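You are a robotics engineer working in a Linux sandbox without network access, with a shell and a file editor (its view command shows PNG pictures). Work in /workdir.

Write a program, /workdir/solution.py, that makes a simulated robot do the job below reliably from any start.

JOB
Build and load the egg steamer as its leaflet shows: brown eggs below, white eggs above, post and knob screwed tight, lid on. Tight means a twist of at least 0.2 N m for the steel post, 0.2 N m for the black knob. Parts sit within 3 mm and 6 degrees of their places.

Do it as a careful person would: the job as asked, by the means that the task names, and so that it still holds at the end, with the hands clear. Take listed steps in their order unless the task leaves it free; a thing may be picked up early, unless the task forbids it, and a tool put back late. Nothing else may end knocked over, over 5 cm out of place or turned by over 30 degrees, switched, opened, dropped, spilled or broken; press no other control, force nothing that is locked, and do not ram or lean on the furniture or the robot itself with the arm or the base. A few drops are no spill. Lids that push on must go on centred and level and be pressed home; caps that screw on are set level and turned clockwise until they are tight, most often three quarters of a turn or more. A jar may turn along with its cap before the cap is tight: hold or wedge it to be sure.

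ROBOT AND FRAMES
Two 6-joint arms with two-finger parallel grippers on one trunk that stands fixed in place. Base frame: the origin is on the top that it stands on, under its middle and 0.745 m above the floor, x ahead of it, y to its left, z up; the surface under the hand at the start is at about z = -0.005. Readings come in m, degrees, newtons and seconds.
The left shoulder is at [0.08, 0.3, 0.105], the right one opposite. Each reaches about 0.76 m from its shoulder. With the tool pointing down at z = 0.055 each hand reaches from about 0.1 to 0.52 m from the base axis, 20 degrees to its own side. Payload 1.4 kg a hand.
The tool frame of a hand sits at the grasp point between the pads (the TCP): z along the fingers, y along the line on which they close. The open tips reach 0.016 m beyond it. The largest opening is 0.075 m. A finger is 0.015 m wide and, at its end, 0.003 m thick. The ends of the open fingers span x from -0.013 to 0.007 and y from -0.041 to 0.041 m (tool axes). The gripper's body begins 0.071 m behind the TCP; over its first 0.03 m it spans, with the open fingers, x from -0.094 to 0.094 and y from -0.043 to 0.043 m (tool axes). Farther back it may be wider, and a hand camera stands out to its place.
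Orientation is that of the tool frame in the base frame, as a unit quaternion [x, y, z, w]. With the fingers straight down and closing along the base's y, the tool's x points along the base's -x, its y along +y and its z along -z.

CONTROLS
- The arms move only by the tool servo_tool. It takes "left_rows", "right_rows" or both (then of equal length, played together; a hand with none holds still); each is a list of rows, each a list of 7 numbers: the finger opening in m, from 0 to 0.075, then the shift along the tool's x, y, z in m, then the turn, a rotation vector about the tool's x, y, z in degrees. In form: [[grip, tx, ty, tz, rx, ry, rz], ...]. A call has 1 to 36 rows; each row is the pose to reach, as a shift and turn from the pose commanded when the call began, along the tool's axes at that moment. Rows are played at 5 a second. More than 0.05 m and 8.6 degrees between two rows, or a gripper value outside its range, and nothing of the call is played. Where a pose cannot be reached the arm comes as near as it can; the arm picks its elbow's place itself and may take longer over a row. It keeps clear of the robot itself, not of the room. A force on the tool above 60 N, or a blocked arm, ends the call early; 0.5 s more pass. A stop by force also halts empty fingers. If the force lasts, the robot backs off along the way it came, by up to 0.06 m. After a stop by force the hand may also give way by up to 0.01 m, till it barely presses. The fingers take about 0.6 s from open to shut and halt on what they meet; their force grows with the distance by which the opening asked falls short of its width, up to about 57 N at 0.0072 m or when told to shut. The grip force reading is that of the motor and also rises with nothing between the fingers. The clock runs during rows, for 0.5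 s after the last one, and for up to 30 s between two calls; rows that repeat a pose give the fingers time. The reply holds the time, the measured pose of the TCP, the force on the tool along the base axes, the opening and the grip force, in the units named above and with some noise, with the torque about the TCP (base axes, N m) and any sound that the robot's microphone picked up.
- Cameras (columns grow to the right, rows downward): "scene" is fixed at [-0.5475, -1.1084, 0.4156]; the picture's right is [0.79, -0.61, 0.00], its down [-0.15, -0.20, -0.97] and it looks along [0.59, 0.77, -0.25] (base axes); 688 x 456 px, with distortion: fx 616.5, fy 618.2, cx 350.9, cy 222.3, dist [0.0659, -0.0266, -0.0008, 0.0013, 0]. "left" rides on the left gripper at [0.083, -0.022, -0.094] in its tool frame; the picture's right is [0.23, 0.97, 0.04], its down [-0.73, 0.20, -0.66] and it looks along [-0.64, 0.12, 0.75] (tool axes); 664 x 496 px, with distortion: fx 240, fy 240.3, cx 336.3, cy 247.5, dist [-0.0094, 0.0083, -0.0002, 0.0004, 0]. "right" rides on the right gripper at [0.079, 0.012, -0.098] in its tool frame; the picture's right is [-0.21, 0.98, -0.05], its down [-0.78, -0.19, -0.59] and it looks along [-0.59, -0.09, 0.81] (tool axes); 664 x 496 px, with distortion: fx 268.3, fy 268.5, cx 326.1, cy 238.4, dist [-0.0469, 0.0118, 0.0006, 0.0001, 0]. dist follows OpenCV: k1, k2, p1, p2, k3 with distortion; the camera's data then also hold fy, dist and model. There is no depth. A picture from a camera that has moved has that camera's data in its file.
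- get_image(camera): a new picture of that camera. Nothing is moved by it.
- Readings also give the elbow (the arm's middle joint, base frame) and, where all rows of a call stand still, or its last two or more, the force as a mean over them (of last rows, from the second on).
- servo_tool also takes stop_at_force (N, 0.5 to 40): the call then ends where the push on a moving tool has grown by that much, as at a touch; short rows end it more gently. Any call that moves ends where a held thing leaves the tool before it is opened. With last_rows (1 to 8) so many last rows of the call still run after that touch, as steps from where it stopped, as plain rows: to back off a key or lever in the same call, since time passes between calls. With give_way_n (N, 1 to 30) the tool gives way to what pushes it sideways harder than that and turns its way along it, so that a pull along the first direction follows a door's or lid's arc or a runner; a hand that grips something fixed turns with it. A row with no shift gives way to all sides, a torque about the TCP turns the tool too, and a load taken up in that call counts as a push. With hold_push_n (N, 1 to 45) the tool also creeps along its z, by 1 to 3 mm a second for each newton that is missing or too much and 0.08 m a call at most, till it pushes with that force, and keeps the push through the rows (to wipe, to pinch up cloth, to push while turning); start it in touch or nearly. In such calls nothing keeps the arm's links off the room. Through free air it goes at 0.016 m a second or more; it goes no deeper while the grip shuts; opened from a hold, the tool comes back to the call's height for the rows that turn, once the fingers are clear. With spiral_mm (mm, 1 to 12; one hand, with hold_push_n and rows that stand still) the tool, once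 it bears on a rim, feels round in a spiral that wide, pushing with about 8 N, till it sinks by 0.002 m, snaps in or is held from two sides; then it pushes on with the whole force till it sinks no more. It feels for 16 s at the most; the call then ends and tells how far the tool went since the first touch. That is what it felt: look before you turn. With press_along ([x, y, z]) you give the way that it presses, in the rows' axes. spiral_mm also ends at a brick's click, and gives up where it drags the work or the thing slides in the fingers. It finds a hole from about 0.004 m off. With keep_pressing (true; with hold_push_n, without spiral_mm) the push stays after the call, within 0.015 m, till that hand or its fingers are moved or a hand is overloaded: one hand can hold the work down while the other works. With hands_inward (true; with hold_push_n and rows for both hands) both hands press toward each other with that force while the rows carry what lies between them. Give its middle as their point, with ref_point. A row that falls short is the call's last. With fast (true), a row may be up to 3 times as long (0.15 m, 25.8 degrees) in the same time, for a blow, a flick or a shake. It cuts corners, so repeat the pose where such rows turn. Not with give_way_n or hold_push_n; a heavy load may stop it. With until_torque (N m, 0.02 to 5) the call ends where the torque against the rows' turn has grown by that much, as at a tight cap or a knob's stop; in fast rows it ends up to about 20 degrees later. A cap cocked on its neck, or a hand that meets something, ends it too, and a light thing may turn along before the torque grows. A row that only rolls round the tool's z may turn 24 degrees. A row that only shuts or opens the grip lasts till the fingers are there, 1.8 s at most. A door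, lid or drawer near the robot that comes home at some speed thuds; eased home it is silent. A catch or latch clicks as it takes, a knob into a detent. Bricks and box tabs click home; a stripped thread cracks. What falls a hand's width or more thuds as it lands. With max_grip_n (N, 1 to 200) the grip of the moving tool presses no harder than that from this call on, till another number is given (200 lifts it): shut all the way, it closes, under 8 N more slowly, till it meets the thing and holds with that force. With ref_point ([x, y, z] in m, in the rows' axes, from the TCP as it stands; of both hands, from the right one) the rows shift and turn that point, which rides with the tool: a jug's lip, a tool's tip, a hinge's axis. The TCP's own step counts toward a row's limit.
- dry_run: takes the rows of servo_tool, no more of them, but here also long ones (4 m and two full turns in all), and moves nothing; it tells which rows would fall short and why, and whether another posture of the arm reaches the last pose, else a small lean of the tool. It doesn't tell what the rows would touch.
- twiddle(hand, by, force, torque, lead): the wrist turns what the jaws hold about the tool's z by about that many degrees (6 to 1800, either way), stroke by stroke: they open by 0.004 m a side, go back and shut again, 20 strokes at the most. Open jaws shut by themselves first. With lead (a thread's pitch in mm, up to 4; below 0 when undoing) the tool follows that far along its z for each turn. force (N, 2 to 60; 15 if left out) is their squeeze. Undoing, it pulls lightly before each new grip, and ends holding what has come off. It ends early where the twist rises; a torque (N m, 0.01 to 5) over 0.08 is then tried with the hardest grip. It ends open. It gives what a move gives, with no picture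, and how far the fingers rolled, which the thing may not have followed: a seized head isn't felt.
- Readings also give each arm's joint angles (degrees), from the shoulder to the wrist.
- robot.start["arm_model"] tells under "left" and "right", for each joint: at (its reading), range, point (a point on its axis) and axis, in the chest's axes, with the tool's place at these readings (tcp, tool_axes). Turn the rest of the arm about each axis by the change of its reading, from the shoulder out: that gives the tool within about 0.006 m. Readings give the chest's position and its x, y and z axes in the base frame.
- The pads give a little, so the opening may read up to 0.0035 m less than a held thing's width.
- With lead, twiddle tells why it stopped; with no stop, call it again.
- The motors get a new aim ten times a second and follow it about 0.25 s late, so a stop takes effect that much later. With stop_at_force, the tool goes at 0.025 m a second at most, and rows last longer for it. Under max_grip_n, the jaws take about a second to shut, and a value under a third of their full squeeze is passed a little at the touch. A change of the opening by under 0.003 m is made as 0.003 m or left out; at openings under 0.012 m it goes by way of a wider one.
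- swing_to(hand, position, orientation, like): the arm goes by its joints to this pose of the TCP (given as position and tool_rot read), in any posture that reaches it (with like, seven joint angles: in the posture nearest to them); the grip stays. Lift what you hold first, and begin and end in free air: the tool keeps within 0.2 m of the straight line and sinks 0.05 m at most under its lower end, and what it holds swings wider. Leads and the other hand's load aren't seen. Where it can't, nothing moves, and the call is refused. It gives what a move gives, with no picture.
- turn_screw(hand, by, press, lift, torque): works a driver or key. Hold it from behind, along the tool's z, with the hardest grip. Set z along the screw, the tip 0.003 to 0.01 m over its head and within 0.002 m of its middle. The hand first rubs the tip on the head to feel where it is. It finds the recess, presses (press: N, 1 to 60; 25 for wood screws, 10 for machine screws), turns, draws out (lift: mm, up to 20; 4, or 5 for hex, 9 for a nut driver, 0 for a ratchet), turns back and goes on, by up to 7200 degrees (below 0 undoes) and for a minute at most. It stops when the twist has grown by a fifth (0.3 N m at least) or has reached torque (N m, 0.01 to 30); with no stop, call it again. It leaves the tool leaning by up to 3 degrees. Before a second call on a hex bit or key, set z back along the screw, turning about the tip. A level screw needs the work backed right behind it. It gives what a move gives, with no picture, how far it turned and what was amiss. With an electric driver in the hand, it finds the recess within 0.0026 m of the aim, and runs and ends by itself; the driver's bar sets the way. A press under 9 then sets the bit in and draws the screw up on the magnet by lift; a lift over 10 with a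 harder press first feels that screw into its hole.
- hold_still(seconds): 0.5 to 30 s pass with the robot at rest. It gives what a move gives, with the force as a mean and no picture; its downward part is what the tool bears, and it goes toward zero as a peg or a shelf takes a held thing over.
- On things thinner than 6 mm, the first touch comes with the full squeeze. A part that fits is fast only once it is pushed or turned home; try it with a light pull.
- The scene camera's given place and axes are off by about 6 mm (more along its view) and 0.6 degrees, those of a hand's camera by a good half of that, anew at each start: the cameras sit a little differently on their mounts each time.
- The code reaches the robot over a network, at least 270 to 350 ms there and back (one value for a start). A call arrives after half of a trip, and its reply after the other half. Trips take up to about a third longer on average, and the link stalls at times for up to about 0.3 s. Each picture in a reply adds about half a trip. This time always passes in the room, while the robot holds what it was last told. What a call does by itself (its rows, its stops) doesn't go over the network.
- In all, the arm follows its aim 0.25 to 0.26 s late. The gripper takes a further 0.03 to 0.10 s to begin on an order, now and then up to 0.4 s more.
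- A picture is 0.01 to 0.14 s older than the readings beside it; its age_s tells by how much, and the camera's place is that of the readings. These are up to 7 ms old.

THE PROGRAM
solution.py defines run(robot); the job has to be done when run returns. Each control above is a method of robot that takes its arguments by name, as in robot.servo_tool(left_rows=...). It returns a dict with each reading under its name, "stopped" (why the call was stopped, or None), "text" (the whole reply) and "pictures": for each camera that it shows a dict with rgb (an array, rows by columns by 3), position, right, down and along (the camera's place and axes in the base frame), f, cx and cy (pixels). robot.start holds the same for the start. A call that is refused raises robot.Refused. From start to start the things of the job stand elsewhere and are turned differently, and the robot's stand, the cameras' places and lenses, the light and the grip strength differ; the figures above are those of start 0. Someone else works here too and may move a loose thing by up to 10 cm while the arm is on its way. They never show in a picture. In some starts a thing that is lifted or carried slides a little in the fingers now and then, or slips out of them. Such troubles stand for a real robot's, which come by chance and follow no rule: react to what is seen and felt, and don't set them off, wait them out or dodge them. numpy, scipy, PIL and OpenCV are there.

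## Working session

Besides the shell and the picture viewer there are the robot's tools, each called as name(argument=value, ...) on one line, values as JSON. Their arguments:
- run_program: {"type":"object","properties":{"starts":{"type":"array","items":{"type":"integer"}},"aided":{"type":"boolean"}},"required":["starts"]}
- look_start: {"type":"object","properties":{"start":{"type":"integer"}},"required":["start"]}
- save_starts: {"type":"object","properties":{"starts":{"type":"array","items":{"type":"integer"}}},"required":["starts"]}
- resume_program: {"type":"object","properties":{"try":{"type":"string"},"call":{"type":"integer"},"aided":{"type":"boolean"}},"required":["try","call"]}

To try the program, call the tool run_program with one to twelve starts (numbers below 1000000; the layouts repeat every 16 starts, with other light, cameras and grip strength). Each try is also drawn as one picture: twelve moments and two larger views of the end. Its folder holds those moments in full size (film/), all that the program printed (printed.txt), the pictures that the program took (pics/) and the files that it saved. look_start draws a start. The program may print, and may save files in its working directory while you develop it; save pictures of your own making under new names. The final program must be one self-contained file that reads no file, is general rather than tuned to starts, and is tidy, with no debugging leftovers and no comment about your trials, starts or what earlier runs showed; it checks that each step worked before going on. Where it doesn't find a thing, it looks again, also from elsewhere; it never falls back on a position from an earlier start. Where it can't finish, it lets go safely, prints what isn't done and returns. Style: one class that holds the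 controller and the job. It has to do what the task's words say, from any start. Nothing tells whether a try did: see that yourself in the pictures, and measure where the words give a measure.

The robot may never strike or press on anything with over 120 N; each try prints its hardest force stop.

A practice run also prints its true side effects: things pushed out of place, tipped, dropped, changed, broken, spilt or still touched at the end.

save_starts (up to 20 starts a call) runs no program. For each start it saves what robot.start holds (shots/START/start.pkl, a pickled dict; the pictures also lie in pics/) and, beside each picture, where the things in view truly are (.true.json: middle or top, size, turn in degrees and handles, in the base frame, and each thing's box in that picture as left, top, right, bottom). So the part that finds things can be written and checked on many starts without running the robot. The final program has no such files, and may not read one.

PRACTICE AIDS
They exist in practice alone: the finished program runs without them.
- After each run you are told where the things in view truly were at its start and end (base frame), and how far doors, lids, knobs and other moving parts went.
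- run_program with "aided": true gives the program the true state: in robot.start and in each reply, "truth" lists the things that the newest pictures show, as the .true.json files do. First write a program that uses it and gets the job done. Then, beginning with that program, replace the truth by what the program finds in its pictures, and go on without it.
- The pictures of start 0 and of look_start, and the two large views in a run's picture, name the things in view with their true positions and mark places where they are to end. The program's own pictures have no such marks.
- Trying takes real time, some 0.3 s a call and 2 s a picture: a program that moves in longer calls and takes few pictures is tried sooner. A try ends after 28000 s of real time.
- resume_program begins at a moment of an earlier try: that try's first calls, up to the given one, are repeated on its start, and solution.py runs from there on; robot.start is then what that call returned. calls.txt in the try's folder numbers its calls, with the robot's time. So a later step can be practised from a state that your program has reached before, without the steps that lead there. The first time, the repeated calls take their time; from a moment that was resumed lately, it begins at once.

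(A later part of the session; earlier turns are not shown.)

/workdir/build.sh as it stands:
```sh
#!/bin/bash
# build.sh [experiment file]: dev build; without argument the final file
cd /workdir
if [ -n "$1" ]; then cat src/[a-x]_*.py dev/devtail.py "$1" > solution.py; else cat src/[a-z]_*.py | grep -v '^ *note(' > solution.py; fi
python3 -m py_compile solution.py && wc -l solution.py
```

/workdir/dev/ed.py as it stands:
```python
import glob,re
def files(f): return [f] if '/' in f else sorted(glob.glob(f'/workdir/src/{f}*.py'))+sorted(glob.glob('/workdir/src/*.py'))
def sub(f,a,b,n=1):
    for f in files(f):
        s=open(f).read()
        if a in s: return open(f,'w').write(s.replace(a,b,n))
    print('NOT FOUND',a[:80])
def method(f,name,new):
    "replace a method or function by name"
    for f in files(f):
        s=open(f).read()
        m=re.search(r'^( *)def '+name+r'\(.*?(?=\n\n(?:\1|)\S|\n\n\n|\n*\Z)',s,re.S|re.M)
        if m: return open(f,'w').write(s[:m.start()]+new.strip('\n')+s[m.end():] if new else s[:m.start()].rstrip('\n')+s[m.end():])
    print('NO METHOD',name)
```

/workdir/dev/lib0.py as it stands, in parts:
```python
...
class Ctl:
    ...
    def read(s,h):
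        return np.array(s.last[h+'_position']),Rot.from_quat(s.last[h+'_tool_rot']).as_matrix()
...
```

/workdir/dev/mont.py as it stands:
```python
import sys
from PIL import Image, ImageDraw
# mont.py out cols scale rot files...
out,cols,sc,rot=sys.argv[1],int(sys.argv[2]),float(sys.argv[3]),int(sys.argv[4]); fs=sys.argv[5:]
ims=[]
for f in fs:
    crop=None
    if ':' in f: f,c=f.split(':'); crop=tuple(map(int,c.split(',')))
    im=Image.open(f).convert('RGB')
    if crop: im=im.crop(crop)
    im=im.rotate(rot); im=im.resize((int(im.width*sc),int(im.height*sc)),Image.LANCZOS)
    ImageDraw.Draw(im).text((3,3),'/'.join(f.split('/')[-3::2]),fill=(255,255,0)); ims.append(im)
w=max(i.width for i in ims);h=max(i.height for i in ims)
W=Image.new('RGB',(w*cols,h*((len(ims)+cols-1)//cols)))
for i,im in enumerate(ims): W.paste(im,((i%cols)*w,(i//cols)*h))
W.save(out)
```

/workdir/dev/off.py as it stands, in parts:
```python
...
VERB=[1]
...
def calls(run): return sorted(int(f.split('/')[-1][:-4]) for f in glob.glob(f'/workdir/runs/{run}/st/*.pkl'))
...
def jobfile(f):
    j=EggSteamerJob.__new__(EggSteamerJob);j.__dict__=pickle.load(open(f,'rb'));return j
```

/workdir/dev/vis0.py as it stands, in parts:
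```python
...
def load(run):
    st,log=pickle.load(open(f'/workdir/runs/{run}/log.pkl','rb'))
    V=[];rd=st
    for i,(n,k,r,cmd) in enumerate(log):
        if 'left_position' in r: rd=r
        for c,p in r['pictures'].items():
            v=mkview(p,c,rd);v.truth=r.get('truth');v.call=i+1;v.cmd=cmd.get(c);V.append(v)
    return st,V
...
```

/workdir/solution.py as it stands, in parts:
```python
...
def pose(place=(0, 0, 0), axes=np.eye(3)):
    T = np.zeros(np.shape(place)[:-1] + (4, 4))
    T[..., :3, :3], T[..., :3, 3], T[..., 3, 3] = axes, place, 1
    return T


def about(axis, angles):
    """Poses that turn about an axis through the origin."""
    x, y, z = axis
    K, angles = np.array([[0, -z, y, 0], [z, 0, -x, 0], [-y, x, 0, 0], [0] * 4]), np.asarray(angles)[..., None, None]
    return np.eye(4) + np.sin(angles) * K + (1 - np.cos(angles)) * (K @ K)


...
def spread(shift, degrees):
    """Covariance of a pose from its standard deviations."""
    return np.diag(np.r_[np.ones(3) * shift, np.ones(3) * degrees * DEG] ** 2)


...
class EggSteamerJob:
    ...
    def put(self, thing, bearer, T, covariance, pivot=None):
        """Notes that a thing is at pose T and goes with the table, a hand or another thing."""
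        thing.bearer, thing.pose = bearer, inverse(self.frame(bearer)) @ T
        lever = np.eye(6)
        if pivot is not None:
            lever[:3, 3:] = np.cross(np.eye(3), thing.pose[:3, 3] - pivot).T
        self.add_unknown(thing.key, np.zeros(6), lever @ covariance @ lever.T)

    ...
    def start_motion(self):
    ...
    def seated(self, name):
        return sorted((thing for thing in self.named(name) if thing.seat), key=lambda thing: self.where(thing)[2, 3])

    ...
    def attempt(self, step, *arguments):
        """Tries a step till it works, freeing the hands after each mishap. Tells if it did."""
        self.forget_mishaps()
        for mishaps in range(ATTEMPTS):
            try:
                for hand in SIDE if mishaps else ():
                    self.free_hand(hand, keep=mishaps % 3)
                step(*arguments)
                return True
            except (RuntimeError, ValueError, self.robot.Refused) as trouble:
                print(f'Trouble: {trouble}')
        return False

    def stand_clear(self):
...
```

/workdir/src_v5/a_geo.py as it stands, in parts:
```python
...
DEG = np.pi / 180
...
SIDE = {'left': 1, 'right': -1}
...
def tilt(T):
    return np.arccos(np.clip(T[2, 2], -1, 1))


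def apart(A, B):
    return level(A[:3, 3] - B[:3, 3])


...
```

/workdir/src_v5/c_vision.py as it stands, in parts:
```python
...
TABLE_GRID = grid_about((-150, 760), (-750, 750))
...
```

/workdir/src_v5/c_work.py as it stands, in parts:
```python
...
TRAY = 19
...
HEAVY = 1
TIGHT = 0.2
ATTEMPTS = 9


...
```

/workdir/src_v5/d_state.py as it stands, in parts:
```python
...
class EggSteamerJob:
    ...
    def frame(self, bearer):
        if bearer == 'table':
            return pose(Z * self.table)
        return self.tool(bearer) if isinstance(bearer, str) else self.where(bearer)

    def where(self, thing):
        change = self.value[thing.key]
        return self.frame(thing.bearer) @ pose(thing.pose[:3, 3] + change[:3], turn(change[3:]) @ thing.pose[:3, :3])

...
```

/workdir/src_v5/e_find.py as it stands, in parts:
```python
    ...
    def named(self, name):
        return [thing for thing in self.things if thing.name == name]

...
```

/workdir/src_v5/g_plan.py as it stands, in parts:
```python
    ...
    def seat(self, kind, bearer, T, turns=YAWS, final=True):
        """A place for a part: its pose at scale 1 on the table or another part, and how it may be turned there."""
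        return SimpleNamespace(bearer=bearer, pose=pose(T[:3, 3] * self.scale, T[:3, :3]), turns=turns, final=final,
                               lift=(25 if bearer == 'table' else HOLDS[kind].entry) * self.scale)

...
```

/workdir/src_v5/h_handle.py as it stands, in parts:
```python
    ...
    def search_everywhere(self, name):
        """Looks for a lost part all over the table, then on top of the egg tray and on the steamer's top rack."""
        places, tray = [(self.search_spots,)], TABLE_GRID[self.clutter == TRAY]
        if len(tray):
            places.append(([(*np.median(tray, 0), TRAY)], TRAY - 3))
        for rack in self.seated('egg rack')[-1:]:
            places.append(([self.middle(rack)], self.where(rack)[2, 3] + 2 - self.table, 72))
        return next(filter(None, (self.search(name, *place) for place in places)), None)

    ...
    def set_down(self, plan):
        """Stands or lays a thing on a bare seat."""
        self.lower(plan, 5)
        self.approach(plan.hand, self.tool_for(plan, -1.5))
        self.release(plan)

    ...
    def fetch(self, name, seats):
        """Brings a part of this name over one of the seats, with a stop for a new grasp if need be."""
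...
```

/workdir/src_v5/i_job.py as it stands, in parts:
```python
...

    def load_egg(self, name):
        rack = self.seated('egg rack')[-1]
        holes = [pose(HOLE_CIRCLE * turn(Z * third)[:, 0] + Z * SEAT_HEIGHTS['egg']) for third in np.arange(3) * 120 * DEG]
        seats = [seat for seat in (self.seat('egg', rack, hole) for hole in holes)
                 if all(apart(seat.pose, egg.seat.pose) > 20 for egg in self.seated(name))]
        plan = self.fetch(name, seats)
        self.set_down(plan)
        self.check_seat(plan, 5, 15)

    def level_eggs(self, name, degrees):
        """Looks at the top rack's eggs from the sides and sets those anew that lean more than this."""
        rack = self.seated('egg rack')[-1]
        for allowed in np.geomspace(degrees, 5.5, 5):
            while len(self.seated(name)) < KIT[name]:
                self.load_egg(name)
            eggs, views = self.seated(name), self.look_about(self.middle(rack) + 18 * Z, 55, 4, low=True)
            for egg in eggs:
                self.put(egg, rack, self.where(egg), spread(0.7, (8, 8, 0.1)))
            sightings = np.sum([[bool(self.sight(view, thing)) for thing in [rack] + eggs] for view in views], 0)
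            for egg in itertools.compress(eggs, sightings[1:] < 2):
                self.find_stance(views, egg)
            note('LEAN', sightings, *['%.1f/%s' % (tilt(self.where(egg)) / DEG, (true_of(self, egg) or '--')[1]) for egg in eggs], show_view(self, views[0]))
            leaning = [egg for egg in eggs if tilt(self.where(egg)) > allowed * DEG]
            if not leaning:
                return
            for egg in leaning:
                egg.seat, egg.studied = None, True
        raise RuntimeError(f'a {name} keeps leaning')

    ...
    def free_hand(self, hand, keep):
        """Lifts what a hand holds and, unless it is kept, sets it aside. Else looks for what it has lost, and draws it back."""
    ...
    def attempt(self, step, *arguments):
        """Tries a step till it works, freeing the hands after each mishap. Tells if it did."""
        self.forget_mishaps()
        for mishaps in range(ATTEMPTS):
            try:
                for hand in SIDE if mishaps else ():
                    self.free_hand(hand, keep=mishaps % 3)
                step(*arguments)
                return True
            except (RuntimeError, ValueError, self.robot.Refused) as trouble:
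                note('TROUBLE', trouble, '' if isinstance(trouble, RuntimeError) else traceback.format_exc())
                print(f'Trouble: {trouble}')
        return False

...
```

run_program(starts=[631,632,633,634,635,636])

```text
start 631: the program ran to its end; ended at 4465 s after 1292 calls; force stops 0; side effects: none; picture: runs/071_start631/film.png
truly, at the start (base frame, m): steamer base middle [0.302, 0.025, 0.026], turned -68.0 degrees; egg rack middle [0.227, -0.244, 0.005], turned -88.0 degrees; glass collar middle [0.478, -0.044, 0.035], turned -73.0 degrees; egg rack middle [0.391, 0.25, 0.005], turned -78.0 degrees; glass lid middle [0.472, -0.238, 0.036], turned 95.0 degrees; brown egg middle [0.169, -0.008, 0.024], turned -80.0 degrees; brown egg middle [0.307, 0.38, 0.024], turned -73.0 degrees; brown egg middle [0.1, 0.001, 0.024], turned -144.0 degrees; white egg middle [0.142, 0.388, 0.024], turned -133.0 degrees; white egg middle [0.488, 0.307, 0.024], turned 115.0 degrees; white egg middle [0.478, 0.07, 0.024], turned 73.0 degrees; steel post middle [0.206, -0.112, 0.007], turned -38.0 degrees; black knob middle [0.377, -0.403, 0.01], turned -154.0 degrees; yellow topping pot middle [0.365, -0.461, 0.023], turned 114.0 degrees; egg holder middle [0.233, 0.236, 0.006], turned 106.0 degrees; purple topping pot middle [0.492, -0.458, 0.023], turned 151.0 degrees
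truly, at the end (base frame, m): steamer base middle [0.303, 0.025, 0.026], turned -70.0 degrees; egg rack middle [0.227, -0.244, 0.005], turned -88.0 degrees; glass collar middle [0.607, -0.179, 0.065], turned 121.0 degrees; egg rack middle [0.302, 0.024, 0.037], turned -129.0 degrees; glass lid middle [0.472, -0.238, 0.036], turned 95.0 degrees; brown egg middle [0.296, -0.01, 0.049], turned -58.0 degrees; brown egg middle [0.336, 0.037, 0.049], turned -87.0 degrees; brown egg middle [0.275, 0.047, 0.049], turned -26.0 degrees; white egg middle [0.142, 0.388, 0.024], turned -133.0 degrees; white egg middle [0.488, 0.307, 0.024], turned 115.0 degrees; white egg middle [0.491, 0.106, 0.022], turned 126.0 degrees; steel post middle [0.303, 0.025, 0.081], turned 40.0 degrees; black knob middle [0.377, -0.403, 0.01], turned -154.0 degrees; red topping pot middle [0.323, -0.541, 0.023], turned 157.0 degrees; yellow topping pot middle [0.365, -0.461, 0.023], turned 114.0 degrees; egg holder middle [0.233, 0.236, 0.006], turned 106.0 degrees
Trouble: the left hand was stopped: stopped in row 14 (left hand): the held thing left the tool; the commanded pose is now the measured one
Trouble: no glass collar is to be seen
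Trouble: no glass collar is to be seen
Trouble: no glass collar is to be seen
Trouble: no glass collar is to be seen
Trouble: no glass collar is to be seen
Trouble: no glass collar is to be seen
Trouble: no glass collar is to be seen
Trouble: no glass collar is to be seen
Not done: the collar, the upper rack, setting the knob on the post, tightening the knob, finding the upper rack's holes, a white egg, a white egg, a white egg, standing the white eggs upright, the lid

start 632: the program ran to its end; ended at 7068 s after 1901 calls; force stops 0; side effects: steamer brown egg broken; picture: runs/071_start632/film.png
truly, at the start (base frame, m): steamer base middle [0.234, -0.109, 0.028], turned -11.0 degrees; egg rack middle [0.211, -0.343, 0.007], turned -93.0 degrees; glass collar middle [0.413, -0.12, 0.037], turned 97.0 degrees; egg rack middle [0.505, 0.151, 0.007], turned -86.0 degrees; glass lid middle [0.37, -0.345, 0.038], turned -122.0 degrees; brown egg middle [0.334, 0.305, 0.02], turned -48.0 degrees; brown egg middle [0.082, 0.076, 0.026], turned 3.0 degrees; brown egg middle [0.278, 0.439, 0.02], turned -98.0 degrees; white egg middle [0.462, 0.028, 0.026], turned -114.0 degrees; white egg middle [0.353, -0.031, 0.02], turned -153.0 degrees; white egg middle [0.13, 0.187, 0.026], turned 11.0 degrees; steel post middle [0.263, -0.485, 0.008], turned -37.0 degrees; black knob middle [0.091, -0.485, 0.011], turned -176.0 degrees; egg holder middle [0.309, 0.136, 0.007], turned -108.0 degrees; egg steamer leaflet middle [0.638, -0.183, 0.142], turned -101.0 degrees; purple topping pot middle [0.21, -0.587, 0.024], turned 103.0 degrees
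truly, at the end (base frame, m): steamer base middle [0.234, -0.108, 0.028], turned -12.0 degrees; egg rack middle [0.234, -0.108, 0.039], turned -8.0 degrees; glass collar middle [0.413, -0.12, 0.037], turned 97.0 degrees; egg rack middle [0.505, 0.151, 0.007], turned -86.0 degrees; glass lid middle [0.37, -0.345, 0.038], turned -122.0 degrees; brown egg middle [0.204, -0.086, 0.052], turned -99.0 degrees; brown egg middle [0.267, -0.094, 0.051], turned -61.0 degrees; brown egg middle [-6.615, 10.028, -60.748], turned 41.0 degrees; white egg middle [0.462, 0.028, 0.026], turned -114.0 degrees; white egg middle [0.353, -0.031, 0.02], turned -153.0 degrees; white egg middle [0.13, 0.187, 0.026], turned 11.0 degrees; steel post middle [0.234, -0.108, 0.085], turned 123.0 degrees; black knob middle [0.091, -0.485, 0.011], turned -176.0 degrees; yellow topping pot middle [0.096, -0.549, 0.024], turned 46.0 degrees; purple topping pot middle [0.21, -0.587, 0.024], turned 103.0 degrees; red topping pot middle [0.071, -0.623, 0.024], turned 61.0 degrees
Trouble: the right hand was stopped: stopped in row 1 (right hand): the held thing left the tool; the commanded pose is now the measured one
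Trouble: no brown egg is to be seen
Trouble: no brown egg is to be seen
Trouble: no brown egg is to be seen
Trouble: no brown egg is to be seen
Trouble: no brown egg is to be seen
Trouble: no brown egg is to be seen
Trouble: no brown egg is to be seen
Trouble: no brown egg is to be seen
Not done: a brown egg, standing the brown eggs upright, the collar, the upper rack, setting the knob on the post, tightening the knob, finding the upper rack's holes, a white egg, a white egg, a white egg, standing the white eggs upright, the lid

start 633: the program ran to its end; ended at 2107 s after 861 calls; force stops 0; side effects: none; picture: runs/071_start633/film.png
truly, at the start (base frame, m): steamer base middle [0.209, 0.04, 0.03], turned -12.0 degrees; egg rack middle [0.144, -0.14, 0.007], turned 126.0 degrees; glass collar middle [0.444, -0.209, 0.04], turned -78.0 degrees; egg rack middle [0.422, 0.285, 0.007], turned -72.0 degrees; glass lid middle [0.404, 0.096, 0.042], turned -146.0 degrees; brown egg middle [0.247, 0.509, 0.028], turned 22.0 degrees; brown egg middle [0.226, 0.189, 0.028], turned 3.0 degrees; brown egg middle [0.37, 0.48, 0.028], turned 52.0 degrees; white egg middle [0.114, 0.474, 0.028], turned 158.0 degrees; white egg middle [0.036, 0.166, 0.028], turned 109.0 degrees; white egg middle [0.251, 0.263, 0.036], turned -32.0 degrees; steel post middle [0.204, -0.259, 0.009], turned -15.0 degrees; black knob middle [0.487, -0.046, 0.012], turned 174.0 degrees; bamboo turntable middle [0.44, -0.404, 0.016], turned -22.0 degrees; egg holder middle [0.234, 0.345, 0.007], turned -105.0 degrees; purple topping pot middle [0.263, -0.444, 0.023], turned 54.0 degrees
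truly, at the end (base frame, m): steamer base middle [0.212, 0.041, 0.03], turned -24.0 degrees; egg rack middle [0.213, 0.041, 0.117], turned 83.0 degrees; glass collar middle [0.213, 0.04, 0.076], turned -25.0 degrees; egg rack middle [0.211, 0.041, 0.043], turned -143.0 degrees; glass lid middle [0.213, 0.039, 0.154], turned -140.0 degrees; brown egg middle [0.252, 0.045, 0.057], turned -42.0 degrees; brown egg middle [0.195, 0.004, 0.057], turned -14.0 degrees; brown egg middle [0.187, 0.073, 0.057], turned -6.0 degrees; white egg middle [0.197, 0.078, 0.131], turned -20.0 degrees; white egg middle [0.253, 0.036, 0.131], turned -135.0 degrees; white egg middle [0.189, 0.008, 0.131], turned -49.0 degrees; steel post middle [0.212, 0.041, 0.094], turned 2.0 degrees; black knob middle [0.212, 0.041, 0.14], turned -151.0 degrees; yellow topping pot middle [0.156, -0.38, 0.023], turned 141.0 degrees; red topping pot middle [0.202, -0.476, 0.023], turned 103.0 degrees; purple topping pot middle [0.263, -0.444, 0.023], turned 54.0 degrees
The steamer is built and loaded.

start 634: the program ran to its end; ended at 2106 s after 951 calls; force stops 0; side effects: none; picture: runs/071_start634/film.png
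truly, at the start (base frame, m): 
truly, at the end (base frame, m): steamer base middle [0.269, -0.214, 0.024], turned -84.0 degrees; egg rack middle [0.269, -0.214, 0.037], turned -26.0 degrees; glass collar middle [0.268, -0.213, 0.069], turned 125.0 degrees; egg rack middle [0.269, -0.214, 0.111], turned -154.0 degrees; glass lid middle [0.268, -0.213, 0.147], turned 143.0 degrees; brown egg middle [0.246, -0.18, 0.051], turned -51.0 degrees; brown egg middle [0.309, -0.211, 0.051], turned 40.0 degrees; brown egg middle [0.251, -0.25, 0.051], turned 86.0 degrees; white egg middle [0.246, -0.248, 0.125], turned 59.0 degrees; white egg middle [0.251, -0.178, 0.125], turned 126.0 degrees; white egg middle [0.309, -0.217, 0.125], turned -143.0 degrees; steel post middle [0.269, -0.214, 0.088], turned -84.0 degrees; black knob middle [0.269, -0.214, 0.133], turned -134.0 degrees; yellow topping pot middle [0.152, -0.65, 0.018], turned 46.0 degrees; red topping pot middle [0.175, -0.716, 0.018], turned 126.0 degrees; purple topping pot middle [0.274, -0.688, 0.018], turned 81.0 degrees
The steamer is built and loaded.

start 635: the program ran to its end; ended at 1670 s after 723 calls; force stops 0; side effects: none; picture: runs/071_start635/film.png
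truly, at the start (base frame, m): steamer base middle [0.318, 0.22, 0.025], turned -85.0 degrees; egg rack middle [0.288, -0.009, 0.001], turned -99.0 degrees; glass collar middle [0.451, -0.007, 0.035], turned 101.0 degrees; egg rack middle [0.546, 0.528, 0.001], turned -131.0 degrees; glass lid middle [0.483, 0.184, 0.036], turned -122.0 degrees; brown egg middle [0.15, 0.244, 0.023], turned 24.0 degrees; brown egg middle [0.157, 0.62, 0.023], turned 35.0 degrees; brown egg middle [0.379, 0.646, 0.023], turned 103.0 degrees; white egg middle [0.105, 0.468, 0.023], turned 48.0 degrees; white egg middle [0.198, 0.339, 0.023], turned 95.0 degrees; white egg middle [0.5, 0.388, 0.023], turned 118.0 degrees; steel post middle [0.103, 0.019, 0.003], turned -95.0 degrees; black knob middle [0.277, -0.148, 0.007], turned 145.0 degrees; purple topping pot middle [0.326, -0.226, 0.018], turned 44.0 degrees; bamboo turntable middle [0.483, -0.333, 0.008], turned -125.0 degrees; red topping pot middle [0.259, -0.279, 0.018], turned 65.0 degrees
truly, at the end (base frame, m): steamer base middle [0.319, 0.22, 0.025], turned -85.0 degrees; egg rack middle [0.319, 0.22, 0.038], turned -86.0 degrees; glass collar middle [0.32, 0.22, 0.07], turned 136.0 degrees; egg rack middle [0.318, 0.22, 0.112], turned 145.0 degrees; glass lid middle [0.319, 0.221, 0.148], turned -170.0 degrees; brown egg middle [0.337, 0.256, 0.051], turned 104.0 degrees; brown egg middle [0.341, 0.186, 0.051], turned -75.0 degrees; white egg middle [0.335, 0.183, 0.125], turned -108.0 degrees; white egg middle [0.342, 0.253, 0.125], turned 74.0 degrees; white egg middle [0.278, 0.223, 0.126], turned 105.0 degrees; black knob middle [0.319, 0.22, 0.134], turned -63.0 degrees; green topping pot middle [0.192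, -0.403, 0.018], turned 36.0 degrees; blue topping pot middle [0.25, -0.358, 0.018], turned 70.0 degrees; egg holder middle [0.32, 0.491, 0.002], turned -93.0 degrees; red topping pot middle [0.259, -0.279, 0.018], turned 65.0 degrees; carousel base middle [0.298, -0.577, 0.026], turned -151.0 degrees
The steamer is built and loaded.

start 636: the program ran to its end; ended at 2383 s after 823 calls; force stops 0; side effects: none; picture: runs/071_start636/film.png
truly, at the start (base frame, m): steamer base middle [0.196, -0.355, 0.026], turned -108.0 degrees; egg rack middle [0.09, -0.556, 0.005], turned -178.0 degrees; glass collar middle [0.347, -0.504, 0.035], turned -180.0 degrees; egg rack middle [0.437, -0.03, 0.005], turned -16.0 degrees; glass lid middle [0.381, -0.225, 0.036], turned 8.0 degrees; brown egg middle [0.407, 0.121, 0.024], turned -22.0 degrees; brown egg middle [0.024, -0.12, 0.024], turned -112.0 degrees; brown egg middle [0.147, -0.099, 0.024], turned -179.0 degrees; white egg middle [0.099, 0.02, 0.024], turned 22.0 degrees; white egg middle [0.194, 0.226, 0.024], turned 116.0 degrees; white egg middle [0.202, -0.217, 0.024], turned -21.0 degrees; steel post middle [0.233, -0.519, 0.007], turned -107.0 degrees; black knob middle [0.196, -0.606, 0.01], turned -40.0 degrees; egg steamer leaflet middle [0.609, -0.298, 0.134], turned -96.0 degrees; egg holder middle [0.266, 0.029, 0.005], turned -95.0 degrees
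truly, at the end (base frame, m): steamer base middle [0.192, -0.356, 0.026], turned -172.0 degrees; egg rack middle [0.192, -0.356, 0.037], turned 127.0 degrees; glass collar middle [0.347, -0.504, 0.035], turned -180.0 degrees; egg rack middle [0.437, -0.03, 0.005], turned -16.0 degrees; glass lid middle [0.381, -0.225, 0.036], turned 8.0 degrees; brown egg middle [0.196, -0.392, 0.049], turned -78.0 degrees; brown egg middle [0.158, -0.342, 0.049], turned 25.0 degrees; brown egg middle [0.22, -0.334, 0.049], turned 154.0 degrees; white egg middle [0.099, 0.02, 0.024], turned 22.0 degrees; white egg middle [0.194, 0.226, 0.024], turned 116.0 degrees; white egg middle [0.202, -0.217, 0.024], turned -21.0 degrees; steel post middle [0.192, -0.356, 0.082], turned 124.0 degrees; black knob middle [0.196, -0.606, 0.01], turned -40.0 degrees; yellow topping pot middle [0.103, -0.704, 0.022], turned 41.0 degrees; purple topping pot middle [0.222, -0.709, 0.022], turned 31.0 degrees; red topping pot middle [0.086, -0.771, 0.022], turned 51.0 degrees
Trouble: the right hand was stopped: row 1 (row 1: the arm would meet the robot's body; short by 0.004 m and 2.0 degrees)
Trouble: neither hand can take the brown egg
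Trouble: neither hand can take the brown egg
Trouble: neither hand can take the brown egg
Trouble: neither hand can take the brown egg
Trouble: neither hand can take the brown egg
Trouble: neither hand can take the brown egg
Trouble: neither hand can take the brown egg
Trouble: neither hand can take the brown egg
Trouble: neither hand can take the brown egg
Not done: standing the brown eggs upright, the collar, the upper rack, setting the knob on the post, tightening the knob, finding the upper rack's holes, a white egg, a white egg, a white egg, standing the white eggs upright, the lid
```

```bash
cd /workdir; ls runs/071_start631/film runs/071_start632/film runs/071_start636/film | tr '\n' ' '; grep -v "servo_tool$\|get_image$\|dry_run$" runs/071_start63[126]/calls.txt | cut -c1-220 | head; python3 dev/mont.py dev/m.png 3 0.8 0 runs/071_start631/film/0[4-6]_* runs/071_start632/film/0[3-5]_*  runs/071_start636/film/0[78]_* runs/071_start636/film/11_*; sed -n 1,90p src/f_move.py; sed -n 122,161p src/f_move.py
```

```text
runs/071_start631/film: 00_0s.png 01_84s.png 02_238s.png 03_379s.png 04_727s.png 05_1112s.png 06_1533s.png 07_2101s.png 08_2893s.png 09_3386s.png 10_3953s.png 11_4465s.png  runs/071_start632/film: 00_0s.png 01_135s.png 02_278s.png 03_663s.png 04_1163s.png 05_1779s.png 06_2469s.png 07_3373s.png 08_4184s.png 09_5144s.png 10_6008s.png 11_7068s.png  runs/071_start636/film: 00_0s.png 01_56s.png 02_136s.png 03_235s.png 04_375s.png 05_577s.png 06_794s.png 07_1037s.png 08_1286s.png 09_1620s.png 10_2005s.png 11_2383s.png runs/071_start631/calls.txt:1 2.1 s swing_to
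runs/071_start631/calls.txt:2 3.2 s swing_to
runs/071_start631/calls.txt:422 1032.9 s swing_to
runs/071_start632/calls.txt:1 2.0 s swing_to
runs/071_start632/calls.txt:2 3.0 s swing_to
runs/071_start632/calls.txt:462 1117.0 s swing_to
runs/071_start636/calls.txt:1 1.9 s swing_to
runs/071_start636/calls.txt:2 3.1 s swing_to
runs/071_start636/calls.txt:442 923.2 s swing_to

    # ------------------------------------------------------------ moving

    def start_motion(self):
        self.aim, self.jaws, self.adrift = dict(self.q), dict(self.opening), {}
        self.ways, self.sag = ({hand: np.zeros(6) for hand in SIDE} for _ in range(2))
        self.random = np.random.default_rng(0)
        self.forget_mishaps()
        self.set_clutter(np.full(TABLE_GRID.shape[:2], 70.))
        for hand in SIDE:
            self.rest(hand)

    def forget_mishaps(self):
        """Drops the extra distance kept from the robot's body, the postures that are shunned and what dry runs told."""
        self.caution = 0
        self.barred, self.asked = ({hand: [] for hand in SIDE} for _ in range(2))

    def command(self, control, **arguments):
        self.take_reading(getattr(self.robot, control)(**arguments))
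        return self.reading

    def rest(self, hand):
        """Puts the command where the arm is, so that it is known again and presses on nothing."""
        self.aim[hand] = np.clip(self.q[hand] + self.sag[hand], JOINT_LOW, JOINT_HIGH)
        self.ways[hand], self.adrift[hand], T = np.zeros(6), False, tool_at(hand, self.aim[hand])
        try:
            self.command('swing_to', hand=hand, position=(T[:3, 3] / 1000).tolist(),
                         orientation=Rotation.from_matrix(T[:3, :3]).as_quat().tolist())
        except self.robot.Refused:
            note('ADRIFT')
            self.adrift[hand] = True

    def rows(self, hand, aims):
        moves = [untwist(T) for T in inverse(tool_at(hand, self.aim[hand])) @ tool_at(hand, np.array(aims))]
        for last, move in zip(moves, moves[1:]):
            if last[3:] @ move[3:] < -4:
                move[3:] -= 2 * np.pi * unit(move[3:])
        return [np.r_[np.clip(self.jaws[hand], 0, 75) / 1000, move[:3] / 1000, move[3:] / DEG].tolist() for move in moves]

    def send(self, hand, aims, **options):
        """Plays joint commands as rows. Gives what stopped them, if anything did."""
        steps = [self.aim[hand]]
        for aim in np.clip(aims, JOINT_LOW, JOINT_HIGH):
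            move = untwist(inverse(tool_at(hand, steps[-1])) @ tool_at(hand, aim))
            count = 1 + int(max(np.linalg.norm(move[:3]) / 42, np.linalg.norm(move[3:]) / (8 * DEG)))
            steps += list(np.linspace(steps[-1], aim, count + 1)[1:])
        for part in np.array_split(steps[1:], 1 + len(steps) // 36):
            reply = self.command('servo_tool', **{hand + '_rows': self.rows(hand, part)}, **options)
            self.aim[hand] = part[-1]
            trouble = cut_short(reply)
            if trouble:
                note('STOPPED', self.q[hand] / DEG, self.q[OTHER[hand]] / DEG)
                self.rest(hand)
                if reply['stopped'] or 'meet' in trouble or np.abs(self.q[hand] - part[-1]).max() > 12 * DEG:
                    return trouble
        return ''

    def play(self, hand, aims, **options):
        """Plays joint commands. It cuts short an end that the robot's guard bars, and backs off if it is stopped."""
        way, trouble = np.vstack([self.aim[hand], aims]), self.send(hand, aims, **options)
        if 'meet' in trouble and np.abs(self.q[hand] - way[-1]).max() < 10 * DEG:
            trouble = self.send(hand, way[-1:], **options)
        if trouble:
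            reached = np.abs(way - self.q[hand]).max(1).argmin()
            self.send(hand, way[max(reached - 4, 0):max(reached, 1)][::-1])
            self.caution += 3 * ('meet' in trouble)
            self.give_up(hand, f'was stopped: {trouble}')

    def give_up(self, hand, reason):
        self.barred[hand].append(self.q[hand])
        raise RuntimeError(f'the {hand} hand {reason}')

    def aims(self, hand, path, push=0):
        """Joint commands that lead through these readings, allowing for friction, the load and a push down in newtons."""
        aims, last, load = [], self.q[hand], self.held(hand)
        weight = load.weight if load else 0
        centre = carry(inverse(self.tool(hand)), self.middle(load)) if load else np.zeros(3)
        for q in path:
            moving, J = np.abs(q - last) > 0.5 * DEG, jacobian(hand, q)
            self.ways[hand], last = np.where(moving, np.sign(q - last), self.ways[hand]), np.where(moving, q, last)
            torques = (weight - push) * J[2] + weight * np.cross(tool_at(hand, q)[:3, :3] @ centre, Z) @ J[3:]
            aims.append(q + self.sag[hand] + self.ways[hand] * DRAG + torques / STIFFNESS)
        return aims

    def trace(self, hand, path, push=0):
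        self.play(hand, self.aims(hand, path, push))
        if np.abs(self.q[hand] - path[-1]).max() > 9 * DEG:
            self.rest(hand)
            self.give_up(hand, 'did not get where it was sent')

    def weigh(self, hand, T):
        """Learns the weight of a hand's load from how far it draws the tool below a pose in free air."""
        load, rise = self.held(hand), jacobian(hand, self.q[hand])[2]
        for _ in range(4):
            miss = self.approach(hand, T)[2]
            load.weight = np.clip(load.weight - 0.9 * miss / (rise @ (rise / STIFFNESS)), 0, 10)
            note('WEIGHT', load.name, load.weight, miss)
            if abs(miss) < 4:
                break

    def set_jaws(self, hand, opening, force=200):
        self.jaws[hand] = opening
        self.play(hand, [self.aim[hand]] * 3, max_grip_n=force)

    def shut(self, hand, force=200):
        """Closes the jaws slowly till they touch, so that nothing is jolted, and then squeezes."""
        note('before', p := self.tool(hand)[:3, 3])
        self.set_jaws(hand, 0, 5)
        note('touch', self.opening[hand], self.reading[hand + '_grip_force'], self.tool(hand)[:3, 3] - p)
        self.set_jaws(hand, 0, force)
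        note('squeeze', self.opening[hand], self.reading[hand + '_grip_force'], self.tool(hand)[:3, 3] - p)

    def let_go(self, hand, opening):
        """Takes the strain off the arm, so that it doesn't jump, and opens the jaws."""
        self.ways[hand] = np.zeros(6)
        self.trace(hand, [self.q[hand]] * 2)
        self.set_jaws(hand, opening)

    def lead(self, hand, goal):
        self.trace(hand, [*self.find_path(hand, goal), goal])
        if self.adrift[hand]:
            self.rest(hand)

    def parked(self, hand):
        return np.abs(self.q[hand] - parking(hand))[1:].max() < 5 * DEG

    def park(self, hand):
        if not self.parked(hand):
            self.lead(hand, parking(hand))
```

View /workdir/dev/m.png

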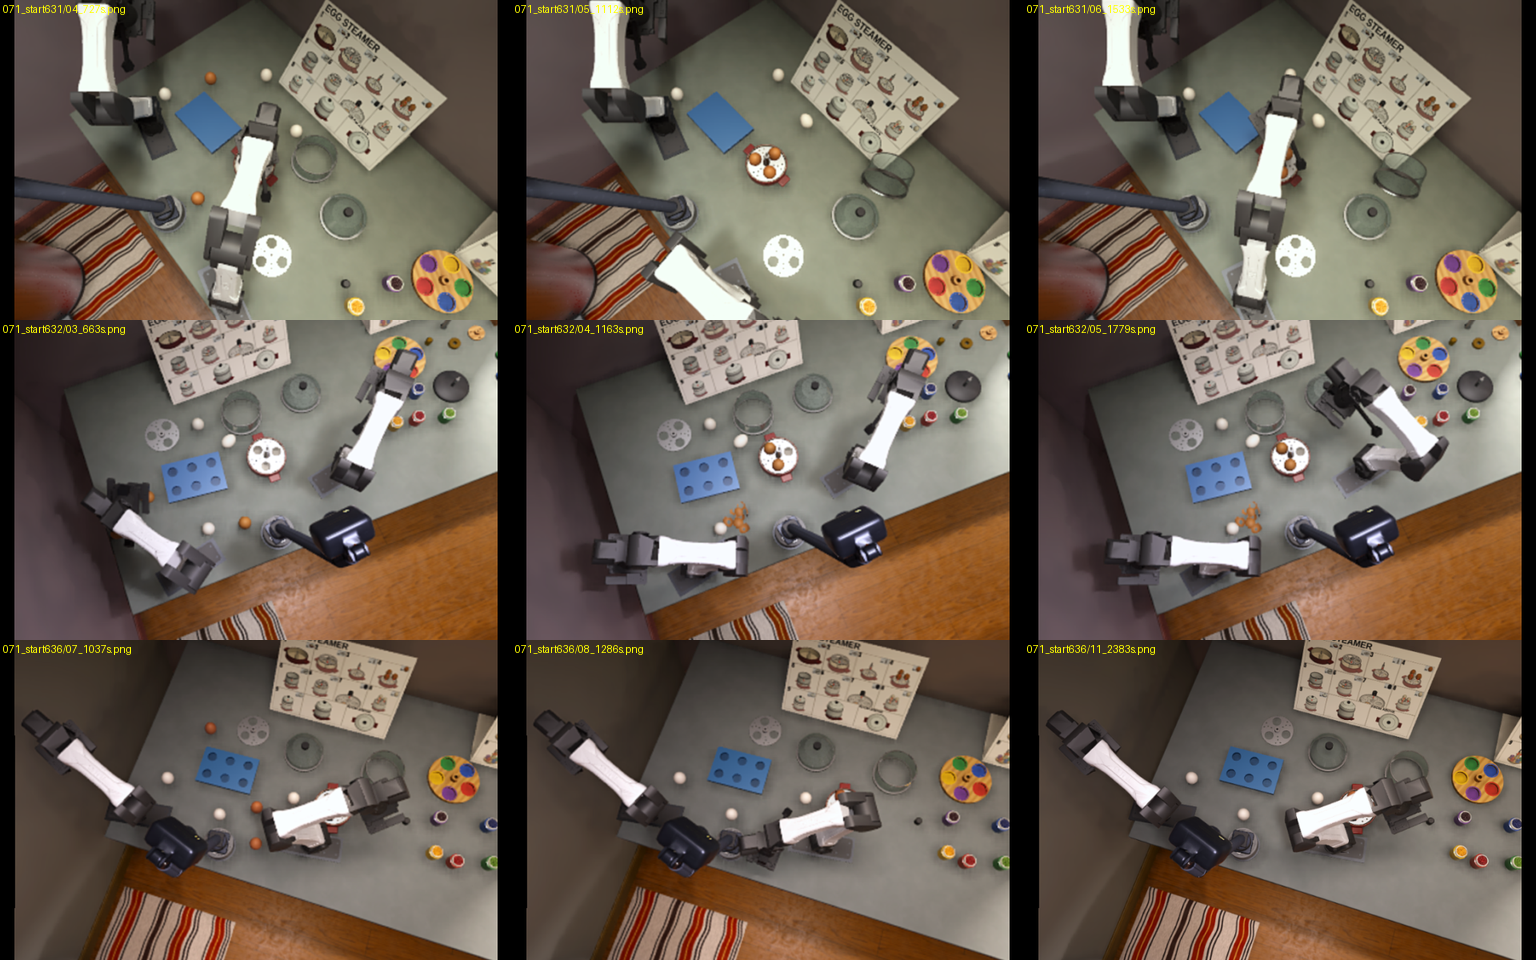

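```bash
cd /workdir; PYTHONPATH=dev python3 - <<'EOF'
from ed import *
sub('i','''    def load_egg(self, name):
        rack =''','''    def load_egg(self, name):
        """Stands an egg in a free hole. After repeated mishaps, one that already stands well enough in a hole is left there."""
        rack =''')
sub('i','''        plan = self.fetch(name, seats)
        self.set_down(plan)
''','''        for egg, seat in itertools.product(self.named(name), seats if self.mishaps > 1 else []):
            T = self.where(egg)
            if egg.bearer is rack and not egg.seat and apart(T, self.frame(rack) @ seat.pose) < 3 and tilt(T) < UPRIGHT * DEG:
                egg.seat = seat
                return
        plan = self.fetch(name, seats)
        self.set_down(plan)
''')
sub('i','''        """Looks at the top rack's eggs from the sides and sets those anew that lean more than this."""''',
 '''        """Looks at the top rack's eggs from the sides and sets those anew that lean more than this.

        With each round and each mishap it allows more, up to what still counts as upright."""''')
sub('i',"np.geomspace(degrees, 5.5, 5):","np.geomspace(degrees, UPRIGHT, 5)[min(2 * self.mishaps, 4):]:")
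sub('c_w',"TIGHT = 0.2\n","TIGHT = 0.2\nUPRIGHT = 5.5\n")
sub('i','''        for mishaps in range(ATTEMPTS):
            try:
                for hand in SIDE if mishaps else ():
                    self.free_hand(hand, keep=mishaps % 3)
''','''        self.searches = 0
        for self.mishaps in range(ATTEMPTS):
            try:
                for hand in SIDE if self.mishaps else ():
                    self.free_hand(hand, keep=self.mishaps % 3)
''')
sub('h','''        places, tray = [(self.search_spots,)], TABLE_GRID[self.clutter == TRAY]
''','''        self.searches += 1
        if self.searches > SEARCHES:
            return None
        places, tray = [(self.search_spots,)], TABLE_GRID[self.clutter == TRAY]
''')
sub('c_w',"ATTEMPTS = 9\n","ATTEMPTS, SEARCHES = 9, 3\n")
EOF
grep -n "def __init__" -A20 src/d_state.py; grep -n "^DODGES\|^LEANS" -A1 src/c_work.py; grep -n "def apart" -A3 src/*; grep -n "def over" -A6 src/d_state.py
python3 - <<'EOF'
import glob,json,numpy as np,subprocess
for run,call in (('071_start632',462),('071_start636',442),('071_start631',422)):
    L=[l.split() for l in open(f'runs/{run}/calls.txt')]
    G=[int(l[0]) for l in L if l[-1]=='get_image']
    n=lambda f:int(f.split('/')[-1].split('_')[0])
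    F=[f for f in sorted(glob.glob(f'runs/{run}/pics/*.png'),key=n) if n(f)>0]
    k=sum(g<call for g in G);print(run,len(G),len(F),' '.join(l[0]+':'+l[1]+l[-1][:3] for l in L[call-14:call+1]))
    off=len(F)-len(G)
    fs=F[off+k-4:off+k]
    for f,g in zip(fs,G[k-4:k]):
        P=json.load(open(f[:-3]+'json'));print(g,f,np.round(P['position'],3),np.round(P['along'],2),np.round(P['right'],2))
    globals().setdefault('A',[]).extend(fs)
subprocess.run(['python3','dev/mont.py','dev/m.png','4','0.6','180']+A)
EOF
```

```text
58:    def __init__(self, robot):
59-        self.robot = robot
60-        self.reading, self.q, self.opening = {}, {}, {}
61-        self.take_reading(robot.start)
62-        self.value, self.covariance = {}, np.zeros((0, 0))
63-        self.add_unknown('table', [-5.], [[5. ** 2]])
64-        self.add_unknown('scale', [1.04], [[0.06 ** 2]])
65-        self.mount, self.sways, self.serial = {}, {}, itertools.count()
66-        self.casts = dict.fromkeys(SIDE, np.ones(3))
67-        self.first_views = {hand: make_view(hand, robot.start['pictures'][hand]) for hand in SIDE}
68-        for hand in SIDE:
69-            self.mount[hand] = inverse(tool_at(hand, self.q[hand])) @ self.first_views[hand].given
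70-            self.add_unknown((hand, 'mount'), np.zeros(6), spread((2.2, 2.2, 5), 0.35))
71-            self.add_unknown((hand, 'arm'), np.r_[-1, 0, -2.8, 0, -0.9 * DEG, np.zeros(7)], arm_doubt(hand))
72-            self.sways[hand] = [(next(self.serial), self.q[hand])]
73-            self.add_unknown(self.sways[hand][0][0], np.zeros(6), np.diag(SWAY ** 2))
74-        self.things, self.base, self.errand, self.latest, self.search_spots = [], None, None, None, SEARCH_SPOTS
75-        self.start_motion()
76-
77-    def take_reading(self, reply):
78-        self.reading = reply
9:LEANS = np.array([-125, -110, -90, -70, -60, -50, -42, -34, -25, -16, -8,
10-                  0, 8, 16, 24, 32, 40, 46, 52, 58, 64, 75, 90, 110]) * DEG
11:DODGES = [(0, 0), (3.5, 0), (3.5, 8), (3.5, -8), (0, 18), (0, -18)]
12-SURVEY = [(0, 300, 220, 0, 22, 0), (40, 260, 220, 0, 22, 0), (50, 220, 160, 20, 2, 75), (55, 200, 160, 90, 0, 75),
src/a_geo.py:84:def apart(A, B):
src/a_geo.py-85-    return level(A[:3, 3] - B[:3, 3])
src/a_geo.py-86-
src/a_geo.py-87-
25:def over(grasp, height):
26-    """A tool pose drawn up along its pads. At the foot of an arm, whose shoulder overhangs it, it is also drawn back."""
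27-    near = min(level(grasp[:3, 3] - top) for top in SHOULDER.values()) < 115
28-    way = Z - 0.7 * near * grasp[:3, 2] * [1, 1, 0]
29-    return pose(np.multiply.outer(height, way - grasp[:3, 1] * (way @ grasp[:3, 1]))) @ grasp
30-
31-
071_start632 604 604 449:1095.4get 450:1098.2ser 451:1098.5get 452:1100.7ser 453:1102.4ser 454:1104.3ser 455:1104.7get 456:1106.8ser 457:1110.0ser 458:1111.5ser 459:1113.7ser 460:1114.0get 461:1115.9ser 462:1117.0swi 463:1118.0ser
449 runs/071_start632/pics/501_right.png [0.138 0.106 0.268] [ 0.08 -0.03 -1.  ] [0.63 0.78 0.02]
451 runs/071_start632/pics/503_right.png [0.119 0.122 0.206] [ 0.07 -0.03 -1.  ] [0.64 0.77 0.02]
455 runs/071_start632/pics/508_right.png [0.119 0.127 0.161] [ 0.07 -0.03 -1.  ] [0.65 0.76 0.02]
460 runs/071_start632/pics/513_right.png [0.118 0.119 0.205] [ 0.07 -0.01 -1.  ] [0.62 0.78 0.04]
071_start636 123 123 429:906.7ser 430:908.0ser 431:909.4ser 432:910.7ser 433:912.0ser 434:913.3ser 435:914.6ser 436:915.9ser 437:917.1ser 438:918.5ser 439:919.8ser 440:921.0ser 441:922.0ser 442:923.2swi 443:924.7ser
140 runs/071_start636/pics/171_left.png [ 0.153 -0.225  0.097] [ 0.36 -0.91  0.2 ] [ 0.93  0.32 -0.19]
175 runs/071_start636/pics/209_left.png [ 0.153 -0.224  0.13 ] [ 0.37 -0.91  0.19] [ 0.92  0.33 -0.2 ]
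179 runs/071_start636/pics/214_right.png [ 0.156 -0.287  0.209] [ 0.29 -0.46 -0.84] [0.88 0.47 0.06]
416 runs/071_start636/pics/464_right.png [ 0.179 -0.29   0.19 ] [ 0.12 -0.4  -0.91] [0.96 0.27 0.01]
071_start631 374 374 409:1003.0get 410:1005.4ser 411:1006.6ser 412:1008.5ser 413:1009.0get 414:1011.3ser 415:1014.8ser 416:1016.2ser 417:1018.5ser 418:1020.5ser 419:1022.4ser 420:1022.7get 421:1031.8ser 422:1032.9swi 423:1034.6ser
407 runs/071_start631/pics/456_left.png [0.37  0.054 0.207] [ 0.91 -0.21 -0.35] [ 0.17  0.98 -0.14]
409 runs/071_start631/pics/459_left.png [0.389 0.047 0.14 ] [ 0.91 -0.2  -0.36] [ 0.17  0.98 -0.13]
413 runs/071_start631/pics/463_left.png [0.389 0.046 0.115] [ 0.91 -0.2  -0.36] [ 0.17  0.98 -0.13]
420 runs/071_start631/pics/470_left.png [0.389 0.043 0.137] [ 0.91 -0.2  -0.35] [ 0.17  0.98 -0.12]
```

View /workdir/dev/m.png

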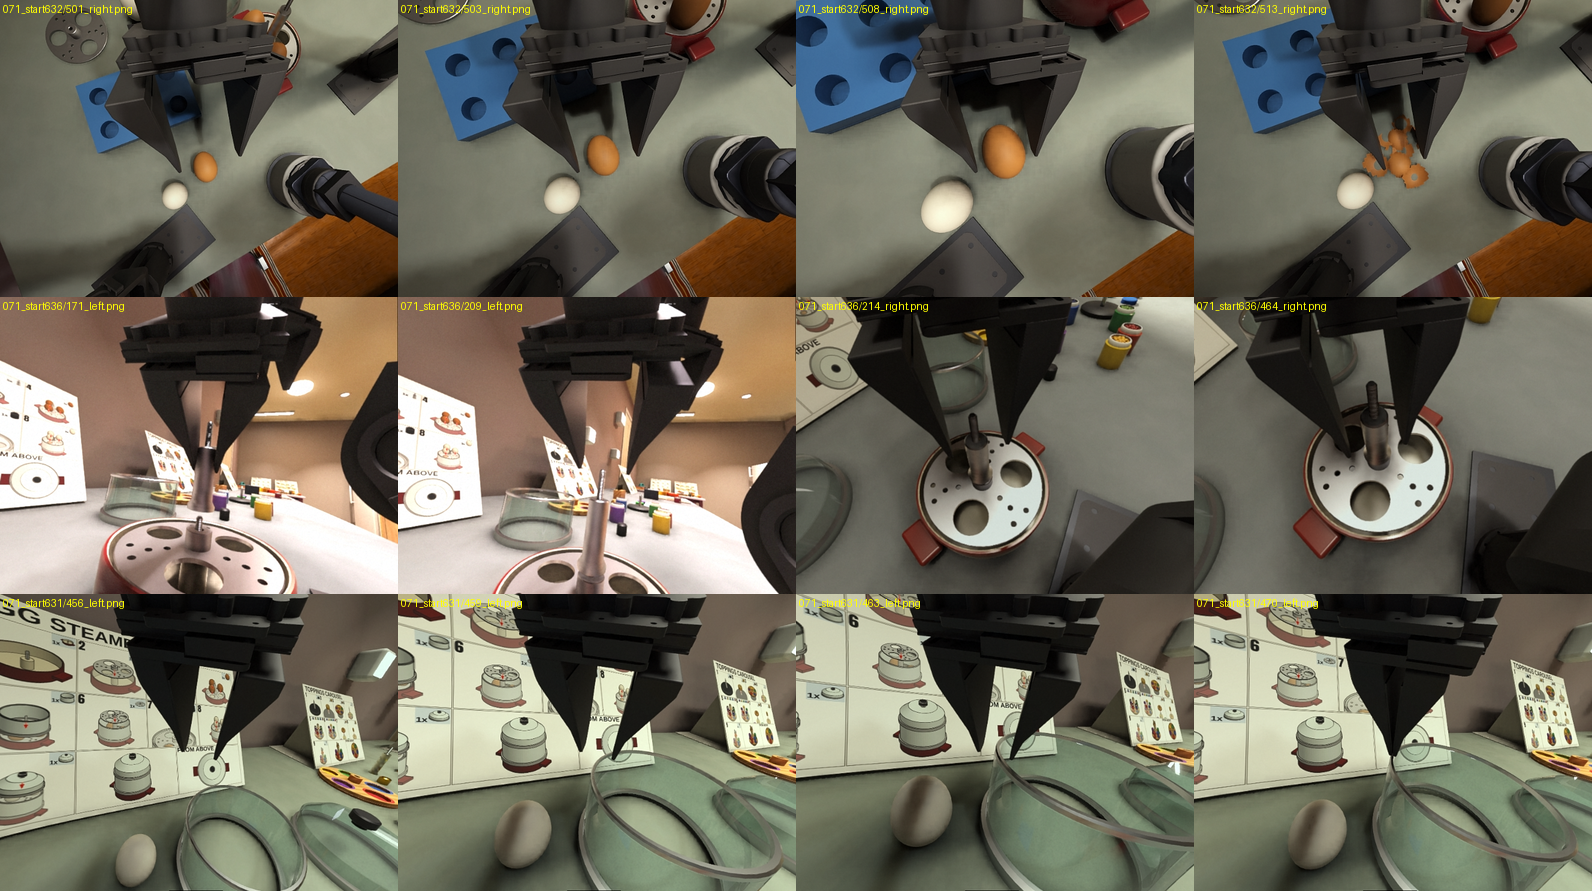

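```bash
cd /workdir; export OMP_NUM_THREADS=1 OPENBLAS_NUM_THREADS=1; PYTHONPATH=dev python3 - <<'EOF'
from ed import *
sub('i','''        self.searches = 0
        for self.mishaps in range(ATTEMPTS):
''','''        self.mishaps = self.searches = 0
        while self.mishaps < ATTEMPTS:
''')
sub('i','''                print(f'Trouble: {trouble}')
''','''                print(f'Trouble: {trouble}')
                self.mishaps += 1
''')
sub('d','''        self.start_motion()
''','''        self.mishaps = self.searches = 0
        self.start_motion()
''')
EOF
./build.sh; awk 'length>130' solution.py; grep -n "note(\|true_of\|show_view\|traceback\|open(" solution.py; diff dev/final_v5.py solution.py; cp solution.py dev/final_v6.py
cd dev; python3 - <<'EOF'
from types import SimpleNamespace
exec(open('off.py').read())
f=sorted(glob.glob('/workdir/runs/061_*/job_08_*.pkl'))[0];print(f)
for lean in (3,9):
    j=jobfile(f);j.robot=SimpleNamespace(Refused=KeyboardInterrupt);globals().update(true_of=lambda *a:None,show_view=lambda *a:'');VERB[0]=0
    egg=j.seated('brown egg')[0];j.put(egg,egg.bearer,pose(j.where(egg)[:3,3])@about(Y,lean*DEG),spread(1,1))
    def fetch(*a): raise RuntimeError('neither hand can take it')
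    j.fetch=fetch;j.free_hand=lambda *a,**k:None;j.look_about=lambda *a,**k:[0]*4;j.sight=lambda *a:True
    print('lean',lean,'->',j.attempt(j.level_eggs,'brown egg',1.6),j.mishaps,len(j.seated('brown egg')))
EOF
```

```text
2238 solution.py
615c615,616
< ATTEMPTS = 9
---
> UPRIGHT = 5.5
> ATTEMPTS, SEARCHES = 9, 3
709a711
>         self.mishaps = self.searches = 0
1674a1677,1679
>         self.searches += 1
>         if self.searches > SEARCHES:
>             return None
2116a2122
>         """Stands an egg in a free hole. After repeated mishaps, one that already stands well enough in a hole is left there."""
2120a2127,2131
>         for egg, seat in itertools.product(self.named(name), seats if self.mishaps > 1 else []):
>             T = self.where(egg)
>             if egg.bearer is rack and not egg.seat and apart(T, self.frame(rack) @ seat.pose) < 3 and tilt(T) < UPRIGHT * DEG:
>                 egg.seat = seat
>                 return
2126c2137,2139
<         """Looks at the top rack's eggs from the sides and sets those anew that lean more than this."""
---
>         """Looks at the top rack's eggs from the sides and sets those anew that lean more than this.
> 
>         With each round and each mishap it allows more, up to what still counts as upright."""
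2128c2141
<         for allowed in np.geomspace(degrees, 5.5, 5):
---
>         for allowed in np.geomspace(degrees, UPRIGHT, 5)[min(2 * self.mishaps, 4):]:
2199c2212,2213
<         for mishaps in range(ATTEMPTS):
---
>         self.mishaps = self.searches = 0
>         while self.mishaps < ATTEMPTS:
2201,2202c2215,2216
<                 for hand in SIDE if mishaps else ():
<                     self.free_hand(hand, keep=mishaps % 3)
---
>                 for hand in SIDE if self.mishaps else ():
>                     self.free_hand(hand, keep=self.mishaps % 3)
2206a2221
>                 self.mishaps += 1
/workdir/runs/061_start499/job_08_c341_t728.9.pkl
Trouble: neither hand can take it
Trouble: neither hand can take it
lean 3 -> True 2 3
Trouble: neither hand can take it
Trouble: neither hand can take it
Trouble: neither hand can take it
Trouble: neither hand can take it
Trouble: neither hand can take it
Trouble: neither hand can take it
Trouble: neither hand can take it
Trouble: neither hand can take it
Trouble: neither hand can take it
lean 9 -> False 9 2
```

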